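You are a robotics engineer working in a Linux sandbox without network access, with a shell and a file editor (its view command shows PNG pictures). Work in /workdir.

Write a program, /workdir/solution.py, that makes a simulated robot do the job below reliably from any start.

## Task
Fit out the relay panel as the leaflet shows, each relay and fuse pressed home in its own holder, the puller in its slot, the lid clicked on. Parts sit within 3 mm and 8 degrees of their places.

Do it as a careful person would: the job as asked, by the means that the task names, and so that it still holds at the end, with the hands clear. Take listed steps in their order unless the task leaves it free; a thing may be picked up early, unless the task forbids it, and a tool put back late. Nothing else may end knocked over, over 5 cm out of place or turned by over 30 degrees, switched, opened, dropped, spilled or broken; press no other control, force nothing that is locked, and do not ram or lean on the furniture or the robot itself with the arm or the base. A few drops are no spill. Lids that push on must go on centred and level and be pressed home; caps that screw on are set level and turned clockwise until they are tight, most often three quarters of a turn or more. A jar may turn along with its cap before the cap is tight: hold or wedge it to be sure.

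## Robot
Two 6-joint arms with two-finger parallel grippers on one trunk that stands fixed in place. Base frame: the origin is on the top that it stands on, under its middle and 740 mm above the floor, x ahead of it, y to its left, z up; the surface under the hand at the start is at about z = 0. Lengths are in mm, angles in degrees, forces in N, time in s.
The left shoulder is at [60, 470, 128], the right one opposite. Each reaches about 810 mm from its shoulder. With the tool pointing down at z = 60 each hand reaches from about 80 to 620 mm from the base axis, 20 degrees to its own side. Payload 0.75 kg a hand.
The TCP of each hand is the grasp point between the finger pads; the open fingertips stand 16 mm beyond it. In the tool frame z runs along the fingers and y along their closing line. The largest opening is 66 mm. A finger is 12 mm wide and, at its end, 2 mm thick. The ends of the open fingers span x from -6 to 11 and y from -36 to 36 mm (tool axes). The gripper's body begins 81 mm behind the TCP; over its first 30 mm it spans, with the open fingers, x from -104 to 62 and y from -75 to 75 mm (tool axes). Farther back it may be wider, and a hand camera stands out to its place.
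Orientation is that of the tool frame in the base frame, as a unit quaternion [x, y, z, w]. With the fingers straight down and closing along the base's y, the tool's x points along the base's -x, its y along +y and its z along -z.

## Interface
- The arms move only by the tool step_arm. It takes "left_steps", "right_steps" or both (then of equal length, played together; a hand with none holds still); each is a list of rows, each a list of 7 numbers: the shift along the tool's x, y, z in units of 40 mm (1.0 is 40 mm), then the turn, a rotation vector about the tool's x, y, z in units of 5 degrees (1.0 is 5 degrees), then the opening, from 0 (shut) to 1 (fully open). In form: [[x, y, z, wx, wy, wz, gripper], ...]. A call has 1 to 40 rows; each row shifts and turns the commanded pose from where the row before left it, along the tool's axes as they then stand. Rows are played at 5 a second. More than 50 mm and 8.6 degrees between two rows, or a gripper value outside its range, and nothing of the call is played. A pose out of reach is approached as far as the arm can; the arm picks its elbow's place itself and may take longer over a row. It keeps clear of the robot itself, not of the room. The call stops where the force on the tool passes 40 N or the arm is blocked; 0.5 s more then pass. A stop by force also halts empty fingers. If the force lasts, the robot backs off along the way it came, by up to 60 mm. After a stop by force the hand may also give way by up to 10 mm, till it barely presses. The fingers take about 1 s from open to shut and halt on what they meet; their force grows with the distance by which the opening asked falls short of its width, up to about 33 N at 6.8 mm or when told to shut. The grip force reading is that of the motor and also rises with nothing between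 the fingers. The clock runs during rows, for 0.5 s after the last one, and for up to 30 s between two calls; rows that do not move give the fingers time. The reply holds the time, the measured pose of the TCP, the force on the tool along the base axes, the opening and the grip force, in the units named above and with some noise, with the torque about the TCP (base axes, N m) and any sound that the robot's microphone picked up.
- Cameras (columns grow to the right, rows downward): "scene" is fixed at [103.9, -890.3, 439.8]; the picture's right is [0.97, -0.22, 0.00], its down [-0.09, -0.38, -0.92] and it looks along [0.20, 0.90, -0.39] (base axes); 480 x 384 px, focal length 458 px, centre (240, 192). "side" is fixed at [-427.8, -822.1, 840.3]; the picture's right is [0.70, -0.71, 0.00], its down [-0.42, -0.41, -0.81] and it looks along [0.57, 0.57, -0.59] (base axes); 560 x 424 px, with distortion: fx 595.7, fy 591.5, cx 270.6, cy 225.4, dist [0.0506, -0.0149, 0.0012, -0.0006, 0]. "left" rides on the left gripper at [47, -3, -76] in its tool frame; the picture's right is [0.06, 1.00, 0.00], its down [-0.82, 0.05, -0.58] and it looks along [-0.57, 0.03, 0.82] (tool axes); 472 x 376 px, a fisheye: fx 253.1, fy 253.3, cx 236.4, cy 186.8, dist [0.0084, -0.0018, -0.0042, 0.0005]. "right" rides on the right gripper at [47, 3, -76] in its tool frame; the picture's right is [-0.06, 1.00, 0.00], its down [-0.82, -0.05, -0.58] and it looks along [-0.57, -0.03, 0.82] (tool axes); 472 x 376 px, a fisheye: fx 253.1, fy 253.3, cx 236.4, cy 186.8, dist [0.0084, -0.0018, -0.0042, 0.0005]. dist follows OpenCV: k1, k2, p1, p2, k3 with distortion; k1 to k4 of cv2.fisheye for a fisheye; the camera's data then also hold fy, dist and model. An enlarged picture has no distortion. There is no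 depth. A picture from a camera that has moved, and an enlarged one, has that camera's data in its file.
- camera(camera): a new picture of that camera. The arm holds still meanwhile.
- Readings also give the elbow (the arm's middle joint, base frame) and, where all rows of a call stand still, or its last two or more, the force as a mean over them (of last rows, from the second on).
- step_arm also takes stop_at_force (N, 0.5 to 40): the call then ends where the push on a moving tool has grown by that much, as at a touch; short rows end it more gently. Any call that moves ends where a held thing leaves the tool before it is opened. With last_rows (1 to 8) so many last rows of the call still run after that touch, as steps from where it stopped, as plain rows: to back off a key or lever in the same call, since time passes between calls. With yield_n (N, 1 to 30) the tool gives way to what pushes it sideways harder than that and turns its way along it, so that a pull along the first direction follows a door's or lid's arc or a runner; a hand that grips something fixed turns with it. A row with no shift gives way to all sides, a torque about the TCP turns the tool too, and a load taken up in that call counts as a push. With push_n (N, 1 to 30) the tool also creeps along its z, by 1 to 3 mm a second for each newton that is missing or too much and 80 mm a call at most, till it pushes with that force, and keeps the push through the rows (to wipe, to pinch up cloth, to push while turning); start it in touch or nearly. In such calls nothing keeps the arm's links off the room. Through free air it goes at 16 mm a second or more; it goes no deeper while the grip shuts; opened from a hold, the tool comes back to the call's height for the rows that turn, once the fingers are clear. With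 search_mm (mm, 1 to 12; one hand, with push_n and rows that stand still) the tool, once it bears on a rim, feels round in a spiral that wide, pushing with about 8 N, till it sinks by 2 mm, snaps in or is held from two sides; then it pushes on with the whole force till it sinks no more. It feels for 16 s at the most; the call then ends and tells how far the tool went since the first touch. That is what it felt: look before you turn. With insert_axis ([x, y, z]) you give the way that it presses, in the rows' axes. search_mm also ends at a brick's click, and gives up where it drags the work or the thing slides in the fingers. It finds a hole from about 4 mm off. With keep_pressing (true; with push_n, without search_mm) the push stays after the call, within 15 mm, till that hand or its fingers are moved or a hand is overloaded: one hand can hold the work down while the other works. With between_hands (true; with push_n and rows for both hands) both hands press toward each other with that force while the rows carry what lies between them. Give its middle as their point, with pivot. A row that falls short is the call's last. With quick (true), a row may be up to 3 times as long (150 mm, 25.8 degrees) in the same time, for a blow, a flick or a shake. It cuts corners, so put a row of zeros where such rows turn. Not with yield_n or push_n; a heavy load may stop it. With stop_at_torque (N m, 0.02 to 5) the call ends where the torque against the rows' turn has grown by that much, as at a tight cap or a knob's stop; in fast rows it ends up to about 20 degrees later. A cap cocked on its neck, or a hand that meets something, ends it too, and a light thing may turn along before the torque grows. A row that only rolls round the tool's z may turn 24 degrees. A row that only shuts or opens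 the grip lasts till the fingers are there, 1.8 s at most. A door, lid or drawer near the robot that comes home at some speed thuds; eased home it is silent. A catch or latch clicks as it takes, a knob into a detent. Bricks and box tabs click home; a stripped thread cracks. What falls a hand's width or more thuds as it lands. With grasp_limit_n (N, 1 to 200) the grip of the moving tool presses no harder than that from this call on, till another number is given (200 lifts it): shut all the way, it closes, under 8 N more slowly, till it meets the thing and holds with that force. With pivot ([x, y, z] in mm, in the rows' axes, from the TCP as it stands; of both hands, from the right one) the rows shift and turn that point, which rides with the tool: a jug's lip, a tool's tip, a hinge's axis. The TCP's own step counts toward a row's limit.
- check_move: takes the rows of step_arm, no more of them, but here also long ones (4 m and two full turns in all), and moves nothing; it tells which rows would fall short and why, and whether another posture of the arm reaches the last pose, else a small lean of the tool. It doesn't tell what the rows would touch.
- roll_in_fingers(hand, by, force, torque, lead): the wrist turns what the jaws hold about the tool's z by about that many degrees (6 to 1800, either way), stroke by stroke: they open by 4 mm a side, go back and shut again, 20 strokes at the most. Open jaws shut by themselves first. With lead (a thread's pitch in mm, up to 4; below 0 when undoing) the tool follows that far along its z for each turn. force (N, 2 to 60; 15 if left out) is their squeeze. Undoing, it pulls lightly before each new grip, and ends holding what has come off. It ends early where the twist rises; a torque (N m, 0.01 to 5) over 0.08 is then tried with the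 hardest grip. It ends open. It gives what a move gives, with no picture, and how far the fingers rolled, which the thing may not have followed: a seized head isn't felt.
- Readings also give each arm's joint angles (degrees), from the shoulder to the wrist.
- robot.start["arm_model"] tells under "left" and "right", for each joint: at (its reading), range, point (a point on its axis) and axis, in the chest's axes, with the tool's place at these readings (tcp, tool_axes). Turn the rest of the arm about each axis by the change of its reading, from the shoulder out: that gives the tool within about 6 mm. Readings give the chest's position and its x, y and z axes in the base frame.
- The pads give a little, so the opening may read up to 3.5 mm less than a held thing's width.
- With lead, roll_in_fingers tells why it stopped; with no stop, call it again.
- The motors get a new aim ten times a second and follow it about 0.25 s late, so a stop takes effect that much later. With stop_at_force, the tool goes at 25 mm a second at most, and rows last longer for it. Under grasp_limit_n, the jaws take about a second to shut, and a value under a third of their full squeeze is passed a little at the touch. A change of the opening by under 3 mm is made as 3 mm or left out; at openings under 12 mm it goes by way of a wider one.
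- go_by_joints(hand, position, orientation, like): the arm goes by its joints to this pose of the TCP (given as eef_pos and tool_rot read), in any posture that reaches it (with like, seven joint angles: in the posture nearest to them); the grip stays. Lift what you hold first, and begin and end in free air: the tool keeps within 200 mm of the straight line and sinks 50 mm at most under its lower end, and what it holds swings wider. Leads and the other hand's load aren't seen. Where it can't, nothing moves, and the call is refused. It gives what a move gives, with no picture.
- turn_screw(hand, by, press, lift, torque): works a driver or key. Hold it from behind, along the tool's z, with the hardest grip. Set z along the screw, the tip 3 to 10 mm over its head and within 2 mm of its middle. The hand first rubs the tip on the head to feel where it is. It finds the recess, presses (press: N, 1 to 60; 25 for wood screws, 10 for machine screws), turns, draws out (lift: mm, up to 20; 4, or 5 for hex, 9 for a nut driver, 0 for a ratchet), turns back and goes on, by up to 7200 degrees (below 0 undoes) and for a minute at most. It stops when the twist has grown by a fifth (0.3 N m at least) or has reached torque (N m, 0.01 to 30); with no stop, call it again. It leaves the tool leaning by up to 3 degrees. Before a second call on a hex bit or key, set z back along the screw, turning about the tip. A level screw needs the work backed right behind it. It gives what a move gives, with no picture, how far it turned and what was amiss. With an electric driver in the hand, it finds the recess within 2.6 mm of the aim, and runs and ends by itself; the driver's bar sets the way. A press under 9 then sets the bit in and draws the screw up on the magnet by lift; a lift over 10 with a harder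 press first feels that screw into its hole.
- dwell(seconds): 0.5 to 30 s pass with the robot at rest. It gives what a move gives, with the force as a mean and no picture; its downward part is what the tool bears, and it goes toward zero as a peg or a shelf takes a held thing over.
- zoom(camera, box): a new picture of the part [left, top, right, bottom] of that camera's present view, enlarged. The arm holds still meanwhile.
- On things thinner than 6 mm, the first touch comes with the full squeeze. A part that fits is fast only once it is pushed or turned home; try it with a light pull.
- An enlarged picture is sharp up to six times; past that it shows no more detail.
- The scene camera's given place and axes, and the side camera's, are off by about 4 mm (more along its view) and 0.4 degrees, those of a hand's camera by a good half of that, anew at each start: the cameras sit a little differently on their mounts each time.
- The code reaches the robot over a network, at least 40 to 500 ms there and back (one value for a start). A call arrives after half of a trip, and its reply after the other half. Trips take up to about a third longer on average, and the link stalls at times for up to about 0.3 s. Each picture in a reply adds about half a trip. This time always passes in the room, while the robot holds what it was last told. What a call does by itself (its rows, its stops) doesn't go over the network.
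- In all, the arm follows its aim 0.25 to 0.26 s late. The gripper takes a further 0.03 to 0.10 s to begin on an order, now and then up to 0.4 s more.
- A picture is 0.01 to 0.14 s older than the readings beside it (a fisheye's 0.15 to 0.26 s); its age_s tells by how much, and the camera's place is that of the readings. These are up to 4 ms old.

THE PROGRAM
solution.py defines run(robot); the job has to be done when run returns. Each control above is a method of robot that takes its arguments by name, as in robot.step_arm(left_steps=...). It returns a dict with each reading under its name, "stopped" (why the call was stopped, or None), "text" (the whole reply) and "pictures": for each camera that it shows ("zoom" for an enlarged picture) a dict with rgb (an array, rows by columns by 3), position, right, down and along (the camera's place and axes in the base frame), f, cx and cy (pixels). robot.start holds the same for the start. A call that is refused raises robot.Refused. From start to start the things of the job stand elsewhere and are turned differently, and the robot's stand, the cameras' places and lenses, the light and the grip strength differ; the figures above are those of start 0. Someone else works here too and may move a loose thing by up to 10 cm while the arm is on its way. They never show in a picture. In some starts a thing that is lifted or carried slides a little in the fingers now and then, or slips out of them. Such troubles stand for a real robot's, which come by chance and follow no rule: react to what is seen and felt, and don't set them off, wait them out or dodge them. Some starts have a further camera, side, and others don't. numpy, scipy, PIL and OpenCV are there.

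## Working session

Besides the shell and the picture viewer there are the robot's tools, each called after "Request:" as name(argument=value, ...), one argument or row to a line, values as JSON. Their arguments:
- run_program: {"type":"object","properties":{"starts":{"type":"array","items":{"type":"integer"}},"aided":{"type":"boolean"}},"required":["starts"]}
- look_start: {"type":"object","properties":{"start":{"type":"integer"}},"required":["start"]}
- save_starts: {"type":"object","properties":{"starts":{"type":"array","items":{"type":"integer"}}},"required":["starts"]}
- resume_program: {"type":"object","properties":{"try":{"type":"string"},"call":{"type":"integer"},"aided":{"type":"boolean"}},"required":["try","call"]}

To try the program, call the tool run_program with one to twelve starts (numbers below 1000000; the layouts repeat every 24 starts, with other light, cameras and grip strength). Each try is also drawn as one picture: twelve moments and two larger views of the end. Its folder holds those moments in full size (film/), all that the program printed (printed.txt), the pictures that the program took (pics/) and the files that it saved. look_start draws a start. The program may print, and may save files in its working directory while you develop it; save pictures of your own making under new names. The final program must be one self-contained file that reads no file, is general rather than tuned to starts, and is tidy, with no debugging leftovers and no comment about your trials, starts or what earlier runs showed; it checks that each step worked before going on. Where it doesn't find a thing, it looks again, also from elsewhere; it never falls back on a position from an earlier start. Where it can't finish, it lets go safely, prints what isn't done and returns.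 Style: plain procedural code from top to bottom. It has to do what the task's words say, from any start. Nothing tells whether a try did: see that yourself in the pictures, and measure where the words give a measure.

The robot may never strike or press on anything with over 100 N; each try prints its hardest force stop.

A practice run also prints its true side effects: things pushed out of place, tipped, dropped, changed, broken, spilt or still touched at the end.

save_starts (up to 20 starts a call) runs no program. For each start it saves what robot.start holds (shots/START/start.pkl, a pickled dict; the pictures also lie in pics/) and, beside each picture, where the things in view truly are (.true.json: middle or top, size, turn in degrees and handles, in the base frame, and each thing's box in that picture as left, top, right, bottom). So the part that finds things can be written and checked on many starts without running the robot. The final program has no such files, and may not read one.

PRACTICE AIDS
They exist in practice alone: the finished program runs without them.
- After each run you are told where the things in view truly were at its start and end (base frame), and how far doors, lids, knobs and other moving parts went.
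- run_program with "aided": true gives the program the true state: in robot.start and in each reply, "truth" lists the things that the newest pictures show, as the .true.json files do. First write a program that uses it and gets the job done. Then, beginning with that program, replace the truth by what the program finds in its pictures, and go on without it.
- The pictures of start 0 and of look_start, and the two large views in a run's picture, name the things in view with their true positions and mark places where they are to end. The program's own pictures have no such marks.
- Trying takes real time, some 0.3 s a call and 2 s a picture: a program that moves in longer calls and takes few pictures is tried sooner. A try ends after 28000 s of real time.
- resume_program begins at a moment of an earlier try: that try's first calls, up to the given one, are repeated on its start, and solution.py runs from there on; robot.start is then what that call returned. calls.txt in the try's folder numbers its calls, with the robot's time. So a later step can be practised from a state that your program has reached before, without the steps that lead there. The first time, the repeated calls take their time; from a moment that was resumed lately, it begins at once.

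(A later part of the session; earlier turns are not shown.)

```bash
cd /workdir/dev; ls; wc -l src/*.py; cat src/10_geom.py src/20_arm.py
```

```text
ba.pkl
ba.py
ba2.py
base.py
build.py
cam.py
col.py
cs.pkl
devlog.py
dv.py
e1.py
e10.py
e11.py
e2.py
e3.py
e4.py
e5.py
e6.py
e7.py
e8.py
e9.py
fake.py
kin.py
lib.py
reg0.pkl
reg0.py
src
st.pkl
stiff.py
t1.py
t1s.py
t2.py
t3.py
t3a.py
t4.py
t5.py
t6.py
t7.py
t8.py
t9.py
  155 src/10_geom.py
  191 src/20_arm.py
  155 src/30_panel.py
   25 src/35_kinds.py
  186 src/40_room.py
   73 src/50_survey.py
  212 src/55_fit.py
   64 src/70_insert.py
 1061 total
import cv2
import numpy as np
from scipy import ndimage
from scipy.optimize import least_squares
from scipy.spatial.transform import Rotation

# ---------------------------------------------------------------- geometry

HANDS = ("right", "left")
SIDE = {"left": 1.0, "right": -1.0}
UPPER_ARM, UPPER_BEND, FOREARM, WRIST_TO_TCP = 305.94, np.radians(11.31), 300.0, 199.75
JOINT_LOW = np.radians([-100, -98, 32, -168, 16, -168])
JOINT_HIGH = np.radians([74.5, 65, 171, 168, 120, 168])
TIP = np.array([0, 0, 16.0])
LENS = np.array([47.0, 0, -76])
DOWN = np.diag([-1.0, 1, -1])
UP = np.array([0, 0, 1.0])


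def rx(a):
    c, s = np.cos(a), np.sin(a)
    return np.array([[1, 0, 0], [0, c, -s], [0, s, c]])


def ry(a):
    c, s = np.cos(a), np.sin(a)
    return np.array([[c, 0, s], [0, 1, 0], [-s, 0, c]])


def rz(a):
    c, s = np.cos(a), np.sin(a)
    return np.array([[c, -s, 0], [s, c, 0], [0, 0, 1]])


def pose(R, p):
    T = np.eye(4)
    T[:3, :3], T[:3, 3] = R, p
    return T


def inv(T):
    return pose(T[:3, :3].T, -T[:3, :3].T @ T[:3, 3])


def apply(T, points):
    return np.asarray(points, float) @ T[:3, :3].T + T[:3, 3]


def shifted(T, by):
    return pose(T[:3, :3], T[:3, 3] + by)


def twist(v):
    """The pose of a shift (mm) and a rotation vector (degrees)."""
    return pose(cv2.Rodrigues(np.radians(v[3:6]))[0], v[:3])


def twist_about(point, v):
    T = twist(v)
    return shifted(T, point - T[:3, :3] @ point)


def turn_of(R):
    """The rotation vector of R in degrees."""
    return np.degrees(cv2.Rodrigues(np.ascontiguousarray(R[:3, :3]))[0][:, 0])


def twist_of(T):
    return np.r_[T[:3, 3], turn_of(T)]


def between(A, B, share):
    turn = twist(np.r_[0, 0, 0, turn_of(A[:3, :3].T @ B[:3, :3]) * share])
    return shifted(A @ turn, (B[:3, 3] - A[:3, 3]) * share)


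def tool_turn(yaw, tilt, lean=0.0):
    """Tool axes: yaw is the heading of its -x, tilt lifts the camera side, lean lifts one finger."""
    return rz(np.radians(yaw)) @ ry(np.radians(tilt)) @ rx(np.radians(lean)) @ DOWN


def shoulder(hand):
    return np.array([60, 470 * SIDE[hand], 128.0])


def chain(hand, q):
    """The joints' axes, a point on each, and the tool's pose."""
    m = -SIDE[hand]
    waist = rz(m * q[0])
    fore = waist @ ry(q[1] + q[2])
    root = shoulder(hand)
    elbow = root + (waist @ ry(q[1] + UPPER_BEND))[:, 2] * UPPER_ARM
    wrist = elbow + fore[:, 2] * FOREARM
    rolled = fore @ rz(m * q[3])
    R = rolled @ ry(q[4]) @ rz(m * q[5])
    axes = np.array([m * UP, waist[:, 1], waist[:, 1], m * fore[:, 2], rolled[:, 1], m * R[:, 2]])
    return axes, np.array([root, root, elbow, wrist, wrist, wrist]), pose(R, wrist + R[:, 2] * WRIST_TO_TCP)


def forward(hand, q):
    return chain(hand, q)[2]


def inverse(hand, T):
    """Joint angles for the tool pose T, elbow up; NaN if it is too far."""
    m = -SIDE[hand]
    w = T[:3, 3] - T[:3, 2] * WRIST_TO_TCP - shoulder(hand)
    c = (w @ w - UPPER_ARM ** 2 - FOREARM ** 2) / (2 * UPPER_ARM * FOREARM)
    if abs(c) > 1:
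        return np.full(6, np.nan)
    waist, bend = np.arctan2(w[1], w[0]), np.arccos(c)
    upper = np.arctan2(np.hypot(w[0], w[1]), w[2]) - np.arctan2(FOREARM * np.sin(bend), UPPER_ARM + FOREARM * c)
    M = (rz(waist) @ ry(upper + bend)).T @ T[:3, :3]
    return np.array([m * waist, upper - UPPER_BEND, bend + UPPER_BEND, m * np.arctan2(M[1, 2], M[0, 2]),
                     np.arccos(np.clip(M[2, 2], -1, 1)), m * np.arctan2(M[2, 1], -M[2, 0])])


def lever(hand, q, point):
    """How a point of the tool moves with each joint (3 x 6, mm per radian)."""
    axes, roots, _ = chain(hand, q)
    return np.cross(axes, point - roots).T


def project(picture, points):
    """Pixels of points given in the camera's own frame."""
    X = np.asarray(points, float)
    k = picture.get("dist")
    if picture.get("model") == "fisheye":
        r = np.hypot(X[..., 0], X[..., 1]) + 1e-9
        t = np.arctan2(r, X[..., 2])
        t2 = t * t
        s = t * (1 + t2 * (k[0] + t2 * (k[1] + t2 * (k[2] + t2 * k[3])))) / r
        x, y = X[..., 0] * s, X[..., 1] * s
    else:
        z = np.maximum(X[..., 2], 1e-3)
        x, y = X[..., 0] / z, X[..., 1] / z
    return np.stack([picture["cx"] - 0.5 + picture["f"] * x,
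                     picture["cy"] - 0.5 + picture.get("fy", picture["f"]) * y], -1)


def sample(image, pixels):
    uv = pixels.astype(np.float32)
    return cv2.remap(image, uv[..., 0], uv[..., 1], cv2.INTER_LINEAR, borderMode=cv2.BORDER_REPLICATE)


def inside(picture, pixels, margin=0):
    rows, columns = picture["rgb"].shape[:2]
    u, v = pixels[..., 0], pixels[..., 1]
    return (u >= margin) & (u <= columns - 1 - margin) & (v >= margin) & (v <= rows - 1 - margin)


def stated_camera(picture):
    u, _, v = np.linalg.svd(np.stack([picture["right"], picture["down"], picture["along"]], 1))
    return pose(u @ v, picture["position"])


# ---------------------------------------------------------------- arms
# Poses are true ones. The errors of each arm's joints, camera mount and foot are learned from the
# panel, and each joint trails its command by a sag and a friction band that are fed forward.

STIFFNESS = np.array([110, 250, 150, 45, 75, 15.0])
ERROR_SPREAD = np.array([3, 3, 3, 3, 3, 3, 2.5, 2.5, 2.5, 0.35, 0.35, 0.35, 4, 4, 3, 0.3, 0.3, 0.01])
ARM = {}
LINK = {}


def read_pose(reply, hand):
    return pose(Rotation.from_quat(reply[hand + "_tool_rot"]).as_matrix(), reply[hand + "_eef_pos"])


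def note(reply):
    for hand in HANDS:
        arm = ARM[hand]
        arm["q"] = inverse(hand, read_pose(reply, hand))
        arm["width"] = reply[hand + "_grip_width"]
        arm["force"] = np.array(reply.get(hand + "_mean force", reply[hand + "_contact_force"]))
    LINK["heard"] += reply["text"].lower().count("click")
    return reply


def wake_arms(robot):
    LINK.update(robot=robot, heard=0)
    for hand in HANDS:
        T = read_pose(robot.start, hand)
        ARM[hand] = dict(command=T, aim=inverse(hand, T), way=np.zeros(6), bias=np.zeros(6), grip=1.0,
                         lens=robot.start["pictures"][hand], camera=inv(T) @ stated_camera(robot.start["pictures"][hand]))
        set_errors(hand, np.zeros(18))
    note(robot.start)


def set_errors(hand, errors):
    ARM[hand].update(errors=errors, offsets=np.radians(errors[:6]), foot=twist_about(shoulder(hand), errors[12:]),
                     mount=twist_about(LENS, errors[6:12]) @ ARM[hand]["camera"])


def joints_for(hand, T):
    return inverse(hand, inv(ARM[hand]["foot"]) @ T) - ARM[hand]["offsets"]


def tool_at(hand, q=None):
    return ARM[hand]["foot"] @ forward(hand, (ARM[hand]["q"] if q is None else q) + ARM[hand]["offsets"])


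def within_limits(q, spare=0.0):
    return bool(np.all(q > JOINT_LOW + np.radians(spare)) and np.all(q < JOINT_HIGH - np.radians(spare)))


def lag(hand, q, way):
    """How far the command has to lead the joints when they last moved the given way."""
    axes, roots, T = chain(hand, q)
    load = np.zeros(6)
    for mass, place, carried_by in ((1.0, roots[3] + 100 * T[:3, 2], 6), (0.8, roots[3], 3), (0.5, roots[2], 2)):
        load[:carried_by] += mass * 9.81e-3 * (np.cross(axes, place - roots) @ -UP)[:carried_by]
    sag = -load * [0, 0.06, 0.08, 0.45, 0.4, 0]
    band = np.array([0.24, 0.065 * abs(load[1]), 0.42, 0.12, 0.13, 0.22])
    return np.radians(sag + band * way) + ARM[hand]["bias"]


def row_between(A, B, grip):
    step = inv(A) @ B
    return [float(v) for v in (*step[:3, 3] / 40, *turn_of(step) / 5, grip)]


def resync(hand):
    """Makes the arm's command known again by giving it an absolute one at the place where it stands."""
    arm = ARM[hand]
    q = np.clip(arm["q"] + lag(hand, arm["q"], 0.0), JOINT_LOW, JOINT_HIGH)
    T = forward(hand, q)
    note(LINK["robot"].go_by_joints(hand=hand, position=T[:3, 3].tolist(),
                                    orientation=Rotation.from_matrix(T[:3, :3]).as_quat().tolist(),
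                                    like=np.degrees(np.insert(q, 2, 0)).tolist()))
    arm.update(command=T, aim=arm["q"], way=np.zeros(6))


def play(hand, commands, rest=0, **options):
    """Sends commanded poses as rows; tells whether all were played."""
    arm = ARM[hand]
    commands = list(commands) + [commands[-1] if len(commands) else arm["command"]] * rest
    for first in range(0, len(commands), 40):
        part = [arm["command"]] + commands[first:first + 40]
        rows = [row_between(A, B, arm["grip"]) for A, B in zip(part, part[1:])]
        reply = note(LINK["robot"].step_arm(**{hand + "_steps": rows}, **options))
        arm["command"] = part[-1]
        if reply["stopped"] or "out of reach" in reply["text"]:
            arm.update(command=read_pose(reply, hand), aim=arm["q"], way=np.zeros(6))
            return False
    return True


def follow(hand, path, rest=1, free=True, push=None, **options):
    """Runs along joint angles, one row each. In free air the lag that is left over is learned."""
    arm = ARM[hand]
    commands = []
    last = arm["q"] if free else arm["aim"]
    for k, q in enumerate(path):
        moved = np.abs(q - last) > np.radians(0.03)
        arm["way"] = np.where(moved, np.sign(q - last), arm["way"])
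        last = np.where(moved, q, last)
        extra = 0.0 if push is None else push * (k + 1) / len(path)
        commands.append(forward(hand, q + lag(hand, q, arm["way"]) + extra))
    arm["aim"] = path[-1]
    smooth, previous = [], arm["command"]
    for T in commands:
        step = inv(previous) @ T
        count = int(max(np.linalg.norm(step[:3, 3]) / 49, np.linalg.norm(turn_of(step)) / 8.5)) + 1
        smooth += [between(previous, T, (i + 1) / count) for i in range(count)]
        previous = T
    done = play(hand, smooth, rest, **options)
    if done and free:
        arm["bias"] = np.clip(arm["bias"] + 0.8 * (path[-1] - arm["q"]), -0.02, 0.02)
    return done


def joint_path(hand, start, goal, step=36.0, turn=6.8):
    """Rows along a straight line in joint space, slowing toward the end."""
    shares = np.linspace(0, 1, 13)
    poses = [forward(hand, start + (goal - start) * s) for s in shares]
    rows = np.cumsum([0] + [max(np.linalg.norm(B[:3, 3] - A[:3, 3]) / step, np.linalg.norm(turn_of(inv(A) @ B)) / turn,
                                1e-6) for A, B in zip(poses, poses[1:])])
    marks = np.linspace(0, rows[-1], int(rows[-1] + 0.4) + 2)[1:]
    if rows[-1] > 1.5:
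        marks = np.insert(marks, -1, marks[-1] - 0.25)
    return [start + (goal - start) * s for s in np.interp(marks, rows, shares)]


def line_path(hand, start, goal, step=15.0):
    count = int(max(np.linalg.norm(goal[:3, 3] - start[:3, 3]) / step, np.linalg.norm(turn_of(inv(start) @ goal)) / 5)) + 1
    return [joints_for(hand, between(start, goal, (i + 1) / count)) for i in range(count)]


def go_line(hand, T, step=15.0, **options):
    return follow(hand, line_path(hand, tool_at(hand), T, step), **options)


def come_down(hand, T, run_up=9.0, **options):
    """Lowers the tool to a pose. Each joint arrives from the same side every time, so that its lag repeats."""
    path = [joints_for(hand, shifted(T, UP * run_up * share)) for share in (1, 1, 0.7, 0.4, 0.15, 0)]
    travelled = path[-1] - path[0] + 5e-4
    swing = path[0] - np.sign(travelled) * np.maximum(np.radians(0.35) - np.abs(travelled), 0)
    return follow(hand, [swing, swing] + path, **options)


def miss(hand, T, point=TIP):
    return apply(tool_at(hand), point) - apply(T, point)


def settle(hand, T, within, point=TIP, run_up=9.0):
    """Comes down to a pose again and again, till a point of the tool stands over its place."""
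    for _ in range(4):
        if not come_down(hand, T, run_up):
            return False
        if np.linalg.norm(miss(hand, T, point) * [1, 1, 0.4]) < within:
            break
    return np.linalg.norm(miss(hand, T, point)) < 3.0


def pressing(hand, q, point, force):
    """The lead of the joints that makes a point of the tool press straight down with a force."""
    return lever(hand, q, apply(forward(hand, q), point)).T @ (-UP * force) / 1000 / STIFFNESS


def set_grip(hand, opening, rest=1, **options):
    """Opens the fingers to so many mm."""
    ARM[hand]["grip"] = float(np.clip(opening / 66.0, 0, 1))
    play(hand, [], rest, **options)
    return ARM[hand]["width"]


def camera_of(picture):
    return tool_at(picture["hand"], picture["q"]) @ ARM[picture["hand"]]["mount"]


def photo(hand, target=None, span=None):
    """A picture of the hand's camera: all of it, or enlarged to so many mm around a point."""
    robot, arm = LINK["robot"], ARM[hand]
    if target is None:
        picture = robot.camera(camera=hand)["pictures"][hand]
    else:
        point = apply(inv(tool_at(hand) @ arm["mount"]), target)
        rows, columns = arm["lens"]["rgb"].shape[:2]
        half = int(np.clip(arm["lens"]["f"] * span / np.linalg.norm(point) / 2, 36, 150))
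        u, v = np.clip(project(arm["lens"], point), half, [columns - half, rows - half]).astype(int).tolist()
        picture = robot.zoom(camera=hand, box=[u - half, v - half, u + half, v + half])["pictures"]["zoom"]
    arm["q"] = inverse(hand, stated_camera(picture) @ inv(arm["camera"]))
    return dict(picture, hand=hand, q=arm["q"], opening=arm["width"])
```

```bash
cd /workdir/dev; cat src/30_panel.py src/35_kinds.py src/40_room.py
```

```text
# ---------------------------------------------------------------- the panel
# Panel frame: origin in the middle of its top, x away from the robot, y to the left.

PANEL_HEIGHT, COLLAR_HEIGHT = 34.0, 3.45
RIM = {"cube": (31.3, 31.3), "micro": (26.2, 18.6), "maxi": (12.2, 32.6), "mini": (22.2, 8.5), "puller": (11.6, 15.1)}
PRINT_X = {"cube": 17.3, "micro": 19.75, "maxi": -15.1, "mini": -55.2}

# name, kind, place on the panel, the label printed by it and that label's height and width
HOLDERS = [
    ("black relay", "cube", (38, 84), "FAN", (5.8, 14.9)),
    ("yellow relay", "cube", (38, 37), "GLOW", (5.6, 23.3)),
    ("grey relay", "cube", (38, -10), "PUMP", (5.8, 21.7)),
    ("small brown relay", "micro", (38, -51), "HORN", (4.6, 17.5)),
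    ("small blue relay", "micro", (38, -88), "LAMP", (4.7, 17.9)),
    ("large blue fuse", "maxi", (-4, 82), "60 A", (5.6, 15.0)),
    ("large orange fuse", "maxi", (-4, 36), "40 A", (5.6, 14.9)),
    ("large red fuse", "maxi", (-4, -10), "50 A", (5.6, 14.9)),
    ("large green fuse", "maxi", (-4, -56), "30 A", (5.6, 14.9)),
    ("small orange fuse", "mini", (-39, 92), "5", (5.4, 4.5)),
    ("small red fuse", "mini", (-39, 69), "10", (5.4, 7.4)),
    ("small blue fuse", "mini", (-39, 46), "15", (5.8, 7.8)),
    ("small yellow fuse", "mini", (-39, 23), "20", (5.4, 8.2)),
    ("small red fuse", "mini", (-39, 0), "10", (5.4, 7.4)),
    ("small green fuse", "mini", (-39, -23), "30", (5.2, 8.2)),
    ("small white fuse", "mini", (-39, -46), "25", (5.4, 8.2)),
    ("small blue fuse", "mini", (-39, -69), "15", (5.8, 7.8)),
    ("small purple fuse", "mini", (-39, -92), "3", (5.2, 4.5)),
    ("fuse puller", "puller", (-4, -94), "", None),
]
PANEL = {}


def mark_template(size, text, blur, cell):
    """What a holder's rim or a printed label looks like from above."""
    half = [int(np.ceil((s / 2 + (1.0 if text else 1.5)) / cell)) for s in size]
    X, Y = np.meshgrid(*[(np.arange(8 * n + 4) - 4 * n - 1.5) * cell / 4 for n in half], indexing="ij")
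    if text:
        sheet = np.zeros((120, 420), np.uint8)
        cv2.putText(sheet, text, (20, 90), cv2.FONT_HERSHEY_SIMPLEX, 3, 255, 12, cv2.LINE_AA)
        x, y, w, h = cv2.boundingRect(sheet)
        image = sample(sheet, np.stack([x + w / 2 - 0.5 + Y * w / size[1], y + h / 2 - 0.5 + X * h / size[0]], -1)) / 255
    else:
        image = np.abs(np.maximum(np.abs(X) - size[0] / 2, np.abs(Y) - size[1] / 2)) < 1.0
    image = cv2.resize(image.astype(np.float32), (2 * half[1] + 1, 2 * half[0] + 1), interpolation=cv2.INTER_AREA)
    return cv2.GaussianBlur(image, (0, 0), blur / cell, borderType=cv2.BORDER_CONSTANT)


def draw_panel():
    """Templates of the single marks, and a rough one of the whole top."""
    marks, whole = [], np.zeros((131, 221), np.float32)
    for index, (_, kind, (x, y), text, size) in enumerate(HOLDERS):
        found = [((x, y, COLLAR_HEIGHT), RIM[kind], "")]
        if text:
            found.append(((PRINT_X[kind], y + (0.0 if text[0] == "1" or kind in ("cube", "micro") else 0.2), 0), size, text))
        for place, extent, words in found:
            marks.append(dict(holder=index, place=np.array(place), text=words, image=mark_template(extent, words, 0.5, 0.25)))
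            small = mark_template(extent, words, 0.8, 1.0) * (1.0 if words else 0.5)
            i, j = round(65 - place[0]) - small.shape[0] // 2, round(110 - place[1]) - small.shape[1] // 2
            whole[i:i + small.shape[0], j:j + small.shape[1]] += small
    PANEL.update(marks=marks, whole=whole - cv2.GaussianBlur(whole, (0, 0), 3), sights=[], filled={})


def peak(scores):
    """The best score and its place, to a fraction of a cell, from the middle of the array."""
    _, best, _, (j, i) = cv2.minMaxLoc(scores)
    if not (0 < i < scores.shape[0] - 1 and 0 < j < scores.shape[1] - 1):
        return -1.0, np.zeros(2)
    fine = [0.5 * (a - b) / (a - 2 * best + b - 1e-9)
            for a, b in (scores[[i - 1, i + 1], j], scores[i, [j - 1, j + 1]])]
    return best, np.array([i, j]) + fine - (np.array(scores.shape) - 1) / 2


def plan_view(picture, image, to_camera, middle, shape, cell):
    """The image laid on a level plane: rows run along -x, columns along -y."""
    X, Y = np.meshgrid(*[-(np.arange(n) - (n - 1) / 2) * cell for n in shape], indexing="ij")
    return sample(image, project(picture, apply(to_camera, np.stack([X, Y, 0 * X], -1) + middle)))


def brightness(picture):
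    return np.sqrt(picture["rgb"].mean(2, dtype=np.float32))


def rough_panel(picture, C, reach, turns, heights):
    """Corrects a camera pose in the panel's frame by matching the whole top."""
    grey, whole = brightness(picture), PANEL["whole"]
    best = (-np.inf, C)
    for height in heights:
        for turn in turns:
            tried = twist([0, 0, height, 0, 0, turn]) @ C
            view = plan_view(picture, grey, inv(tried), (0, 0, 1), np.array(whole.shape) + 2 * reach, 1.0)
            view = np.clip(view - cv2.GaussianBlur(view, (0, 0), 3), -1, 1)
            score, place = peak(cv2.matchTemplate(view, whole, cv2.TM_CCORR))
            if score > best[0]:
                best = (score, shifted(tried, [*place, 0]))
    return best[1]


def fine_panel(picture, C, reaches=(6, 4, 2.5), spread=(25, 5), least=5):
    """Fits a camera pose in the panel's frame to the marks; gives it, how many agree, and its covariance."""
    grey, scale, first = brightness(picture), 253 / picture["f"], C
    for reach in reaches:
        to_camera, places, pixels = inv(C), [], []
        for mark in PANEL["marks"]:
            covered = not mark["text"] and mark["holder"] in PANEL["filled"]
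            if covered or not inside(picture, project(picture, apply(to_camera, mark["place"])), 5):
                continue
            view = plan_view(picture, grey, to_camera, mark["place"], np.array(mark["image"].shape) + int(8 * reach), 0.25)
            score, place = peak(cv2.matchTemplate(view, mark["image"], cv2.TM_CCOEFF_NORMED))
            if score > (0.55 if mark["text"] else 0.35):
                places.append(mark["place"])
                pixels.append(project(picture, apply(to_camera, mark["place"] - [*place * 0.25, 0])))
        if len(places) < least:
            return first, 0, None

        def misfit(v):
            seen = project(picture, apply(inv(twist(v) @ C), places))
            return np.r_[scale * (seen - pixels).ravel(), 0.25 * twist_of(twist(v) @ C @ inv(first)) / np.repeat(spread, 3)]

        fit = least_squares(misfit, np.zeros(6), loss="cauchy", f_scale=(reach / 3.2) ** 1.7, max_nfev=12)
        C = twist(fit.x) @ C
    agreed = int(np.sum(np.hypot(*fit.fun[:-6].reshape(-1, 2).T) < 0.6))
    return C, agreed, np.linalg.inv(fit.jac.T @ fit.jac + 1e-6 * np.eye(6)) * 0.25 ** 2


def sight_panel(picture, reach=0, turns=range(-6, 7, 2), least=12):
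    """The camera's pose in the panel's frame, kept for the calibration; None if the panel doesn't show."""
    C = inv(PANEL["pose"]) @ camera_of(picture)
    if reach:
        C = rough_panel(picture, C, reach, turns, (-10, 0, 10))
    C, agreed, covariance = fine_panel(picture, C)
    if agreed < least:
        return None
    whiten = np.linalg.inv(np.linalg.cholesky(covariance + np.diag([0.15] * 3 + [0.05] * 3) ** 2))
    PANEL["sights"].append(dict(hand=picture["hand"], q=picture["q"], seen=inv(C), whiten=whiten))
    return C


def calibrate():
    """Fits both arms' errors and the panel's place and turn to all sightings."""
    def misfit(v):
        PANEL["pose"] = twist([v[0], v[1], PANEL_HEIGHT, 0, 0, v[2]])
        for hand, errors in zip(HANDS, v[3:].reshape(2, -1)):
            set_errors(hand, errors)
        off = [s["whiten"] @ twist_of(inv(PANEL["pose"]) @ camera_of(s) @ s["seen"]) for s in PANEL["sights"]]
        return np.r_[np.ravel(off), v[3:] / np.tile(ERROR_SPREAD, 2)]

    v = np.r_[twist_of(PANEL["pose"])[[0, 1, 5]], ARM[HANDS[0]]["errors"], ARM[HANDS[1]]["errors"]]
    for step in range(5):
        off = misfit(v)
        if step in (0, 2):
            slopes = np.array([(misfit(v + nudge) - off) / 0.01 for nudge in 0.01 * np.eye(len(v))])
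        weight = 1 / np.hypot(1, off / 2.5) if step else 1.0
        v = v - np.linalg.solve(slopes * weight @ slopes.T, slopes @ (weight * off))
    return misfit(v)

# ---------------------------------------------------------------- the parts
# Part frame: origin under the middle of the body, z from the blades to the head, x along the blades' width.
# blades: their width, how far their middles stand from the axis in x and in y, and their length.

KINDS = {
    "cube": dict(body=(28, 28, 25), round=1.2, blades=(6.6, 7.2, 7.1, 10.2)),
    "micro": dict(body=(23, 15.5, 25), round=1.4, blades=(6.3, 5, 2.8, 10.2)),
    "maxi": dict(body=(29.2, 8.9, 21.6), round=0.6, blades=(8.2, 8.2, 0, 12.8)),
    "mini": dict(body=(19.1, 5.0, 12.3), round=0.5, blades=(5.3, 4.65, 0, 6.6)),
    "puller": dict(body=(12, 8, 36), round=0.5, blades=(0, 0, 0, 0)),
}
HUES = {"red": (0, 9), "orange": (17, 11), "brown": (14, 7), "yellow": (42, 12), "green": (124, 35),
        "blue": (233, 18), "purple": (272, 20)}


def blade_block(kind):
    width, x, y, length = KINDS[kind]["blades"]
    return x + width / 2, y + 0.4, length


def part_points(kind):
    (w, t, body), (x, y, length) = KINDS[kind]["body"], blade_block(kind)
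    return np.concatenate([lattice([-w / 2, 0, w / 2], [-t / 2, t / 2], [0, body]), lattice([-x, x], [-y, y], [-length])])


# ---------------------------------------------------------------- keeping clear
# Everything on the table is a box: a pose and half sizes.

TABLE_END, TABLE_BACK = 598.0, 710.0
ROOM = {}
PARTS = []


def box(frame, low, high):
    low, high = np.array(low, float), np.array(high, float)
    return frame @ shifted(np.eye(4), (low + high) / 2), (high - low) / 2


def lattice(xs, ys, zs):
    return np.stack(np.meshgrid(xs, ys, zs, indexing="ij"), -1).reshape(-1, 3).astype(float)


def finger_section(z):
    """The finger's x range, and its inner and outer face counted from the pad, at a height along the tool."""
    back = 16 - z
    return (max(-1.8 - 0.38 * back, -27), 8.2 + 0.21 * back if back < 52 else 28), (0.05 * back, min(2 + 0.35 * back, 25))


def finger_points():
    points = []
    for z in (16, 13, 10, 6, 2, -3, -8, -14, -20, -28, -36, -44, -52, -62, -72):
        xs, ys = finger_section(z)
        points += [lattice(np.linspace(*xs, 4), ys, [z]), lattice(xs, [np.mean(ys)], [z])]
    return np.concatenate(points)


FINGER = finger_points()
PALM = np.concatenate([
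    lattice([-27, 0, 27], np.linspace(-75, 75, 9), [-79, -100]),
    lattice([62], [-10, 10], [-82]), lattice([52], [-10, 10], [-70]), lattice([40], [-10, 10], [-79]),
    lattice([-101], [-23, 0, 23], [-96]), lattice([-111], [-23, 0, 23], [-118]), lattice([-80], [-23, 0, 23], [-105, -130]),
    lattice([-60], [-23, 23], [-113]),
    [[45 * np.cos(a), 45 * np.sin(a), z] for a in np.arange(8) * np.pi / 4 for z in (-135, -175, -220)]])


def hand_points(opening):
    half = FINGER + [0, opening / 2, 0]
    return np.concatenate([half, half * [1, -1, 1], PALM])


def part_boxes(part):
    (w, t, body), (x, y, length) = KINDS[part["kind"]]["body"], blade_block(part["kind"])
    return [box(part["pose"], (-w / 2, -t / 2, 0), (w / 2, t / 2, body)), box(part["pose"], (-x, -y, -length), (x, y, 0))]


def arm_boxes(hand, q):
    _, roots, _ = chain(hand, q + ARM[hand]["offsets"])
    T, boxes = tool_at(hand, q), []
    for low, high in zip(roots[1:3], roots[2:4]):
        axes = np.linalg.svd([high - low])[2].T
        boxes.append((pose(axes, (low + high) / 2), np.array([175, 40, 40.0])))
    return boxes + [box(T, (-27, -45, -79), (28, 45, 16)), box(T, (-30, -75, -135), (30, 75, -79)),
                    box(T, (-111, -25, -135), (62, 25, -70)), box(T, (-45, -45, -235), (45, 45, -135))]


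def obstacles(without=None, more=()):
    boxes = [b for group in ROOM.values() for b in group] + list(more)
    for part in PARTS:
        if part is not without and part["pose"] is not None:
            boxes += part_boxes(part)
    frames = np.array([inv(frame) for frame, _ in boxes])
    return frames[:, :3, :3], frames[:, :3, 3], np.array([half for _, half in boxes])


def box_distance(local, half):
    out = np.abs(local) - half
    return np.linalg.norm(np.maximum(out, 0), axis=-1) + np.minimum(out.max(-1), 0)


def distances(points, boxes, within=60.0):
    """Each point's distance to the nearest box, up to a limit."""
    R, t, half = boxes
    middle = (points.min(0) + points.max(0)) / 2
    near = box_distance(R @ middle + t, half) < np.linalg.norm(points.max(0) - middle) + within
    if not near.any():
        return np.full(len(points), within)
    local = points @ R[near].transpose(0, 2, 1) + t[near, None]
    return np.minimum(box_distance(local, half[near, None]).min(0), within)


def clearance(hand, q, boxes, points):
    """How near the tool's points and the arm come to the boxes, the table, or walls that may stand around it."""
    _, roots, T = chain(hand, q + ARM[hand]["offsets"])
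    tool = apply(ARM[hand]["foot"] @ T, points)
    forearm = np.linspace(roots[2], roots[3], 8)
    return min(distances(tool, boxes).min(), tool[:, 2].min(), distances(forearm, boxes, 110).min() - 50,
               TABLE_END - np.abs(tool[:, 1]).max(), TABLE_END - 45 - np.abs(forearm[:, 1]).max(), TABLE_BACK - tool[:, 0].max())


def way_to(hand, goal, boxes, points, margin):
    """Joint angles to pass through so that the hand keeps clear of everything; None if there is no such way."""
    start = ARM[hand]["q"]
    ends = [(q, tool_at(hand, q)[:3, 3], clearance(hand, q, boxes, points)) for q in (start, goal)]

    def is_clear(a, b):
        for q in joint_path(hand, a, b, 20, 5):
            here = tool_at(hand, q)[:3, 3]
            needed = min([margin] + [room - 1 + 0.15 * np.linalg.norm(here - place) for _, place, room in ends])
            if clearance(hand, q, boxes, points) < needed:
                return False
        return True

    def raised(q, by):
        T = tool_at(hand, q)
        for inward in (0, 0.5, 1.5):
            toward = (shoulder(hand) - T[:3, 3]) * [1, 1, 0]
            above = joints_for(hand, shifted(T, by * (UP + inward * toward / np.linalg.norm(toward))))
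            if within_limits(above):
                return above
        return q

    home = home_joints(hand)
    routes = [[goal]]
    for by in (40, 90, 160):
        first, last = raised(start, by), raised(goal, by)
        routes += [[first, goal], [last, goal], [first, last, goal]]
    routes += [[first, home, last, goal], [home, goal]]
    for route in routes:
        if all(is_clear(a, b) for a, b in zip([start] + route, route)):
            return route
    return None


def other_than(hand):
    return HANDS[1 - HANDS.index(hand)]


def travel(hand, T, held=None, rest=1, margin=22.0, beside=False):
    """Takes the hand through free air to a pose, beside the other arm or with that one sent home first."""
    goal, other = joints_for(hand, T), other_than(hand)
    if not within_limits(goal):
        return False
    if not beside and np.abs(ARM[other]["q"] - home_joints(other))[:3].max() > 0.1:
        go_home(other)
    points = hand_points(max(ARM[hand]["width"], 66 * ARM[hand]["grip"]))
    if held is not None:
        points = np.concatenate([points, apply(held["in_hand"], part_points(held["kind"]))])
    route = way_to(hand, goal, obstacles(held, arm_boxes(other, ARM[other]["q"])), points, margin)
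    if route is None:
        return False
    path = [q for a, b in zip([ARM[hand]["q"]] + route, route) for q in joint_path(hand, a, b)]
    if follow(hand, path, rest):
        return True
    resync(hand)
    return False


def home_joints(hand):
    return joints_for(hand, pose(DOWN, [290, 450 * SIDE[hand], 250]))


def go_home(hand):
    return travel(hand, tool_at(hand, home_joints(hand)), rest=0, beside=True)


def viewing(target, R, distance, aim=(-0.66, 0, 0.75)):
    """The tool pose that has the target so far before the camera, just beyond the fingertips."""
    return pose(R, np.asarray(target) - R @ (np.array(aim) * distance + LENS))


def go_to_view(hand, target, distance, unlike=(), slant=0.0):
    """Puts the camera over a point, as nearly upright (or at the given slant) as the arm and the room allow."""
    boxes, points, choices = obstacles(), hand_points(66), []
    for yaw in range(0, 360, 20):
        for tilt in (-10, 5, 20, 32, 42, 55):
            for lean in (0, -20, 20):
                for far in (1.0, 1.4):
                    T = viewing(target, tool_turn(yaw, tilt, lean), distance * far)
                    q = joints_for(hand, T)
                    if within_limits(q, 2):
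                        ray = (apply(T, LENS) - target) / (distance * far)
                        cost = abs(np.degrees(np.arccos(min(ray[2], 1))) - slant) + 50 * (far - 1)
                        cost += 0.25 * np.degrees(np.abs(q - ARM[hand]["q"])).max()
                        cost += sum(max(0, 80 - 200 * np.linalg.norm(ray - seen)) for seen in unlike)
                        choices.append((cost, len(choices), T, q, ray))
    for _, _, T, q, ray in sorted(choices)[:150]:
        if clearance(hand, q, boxes, points) > 24 and travel(hand, T, rest=2):
            return ray
    return None
```

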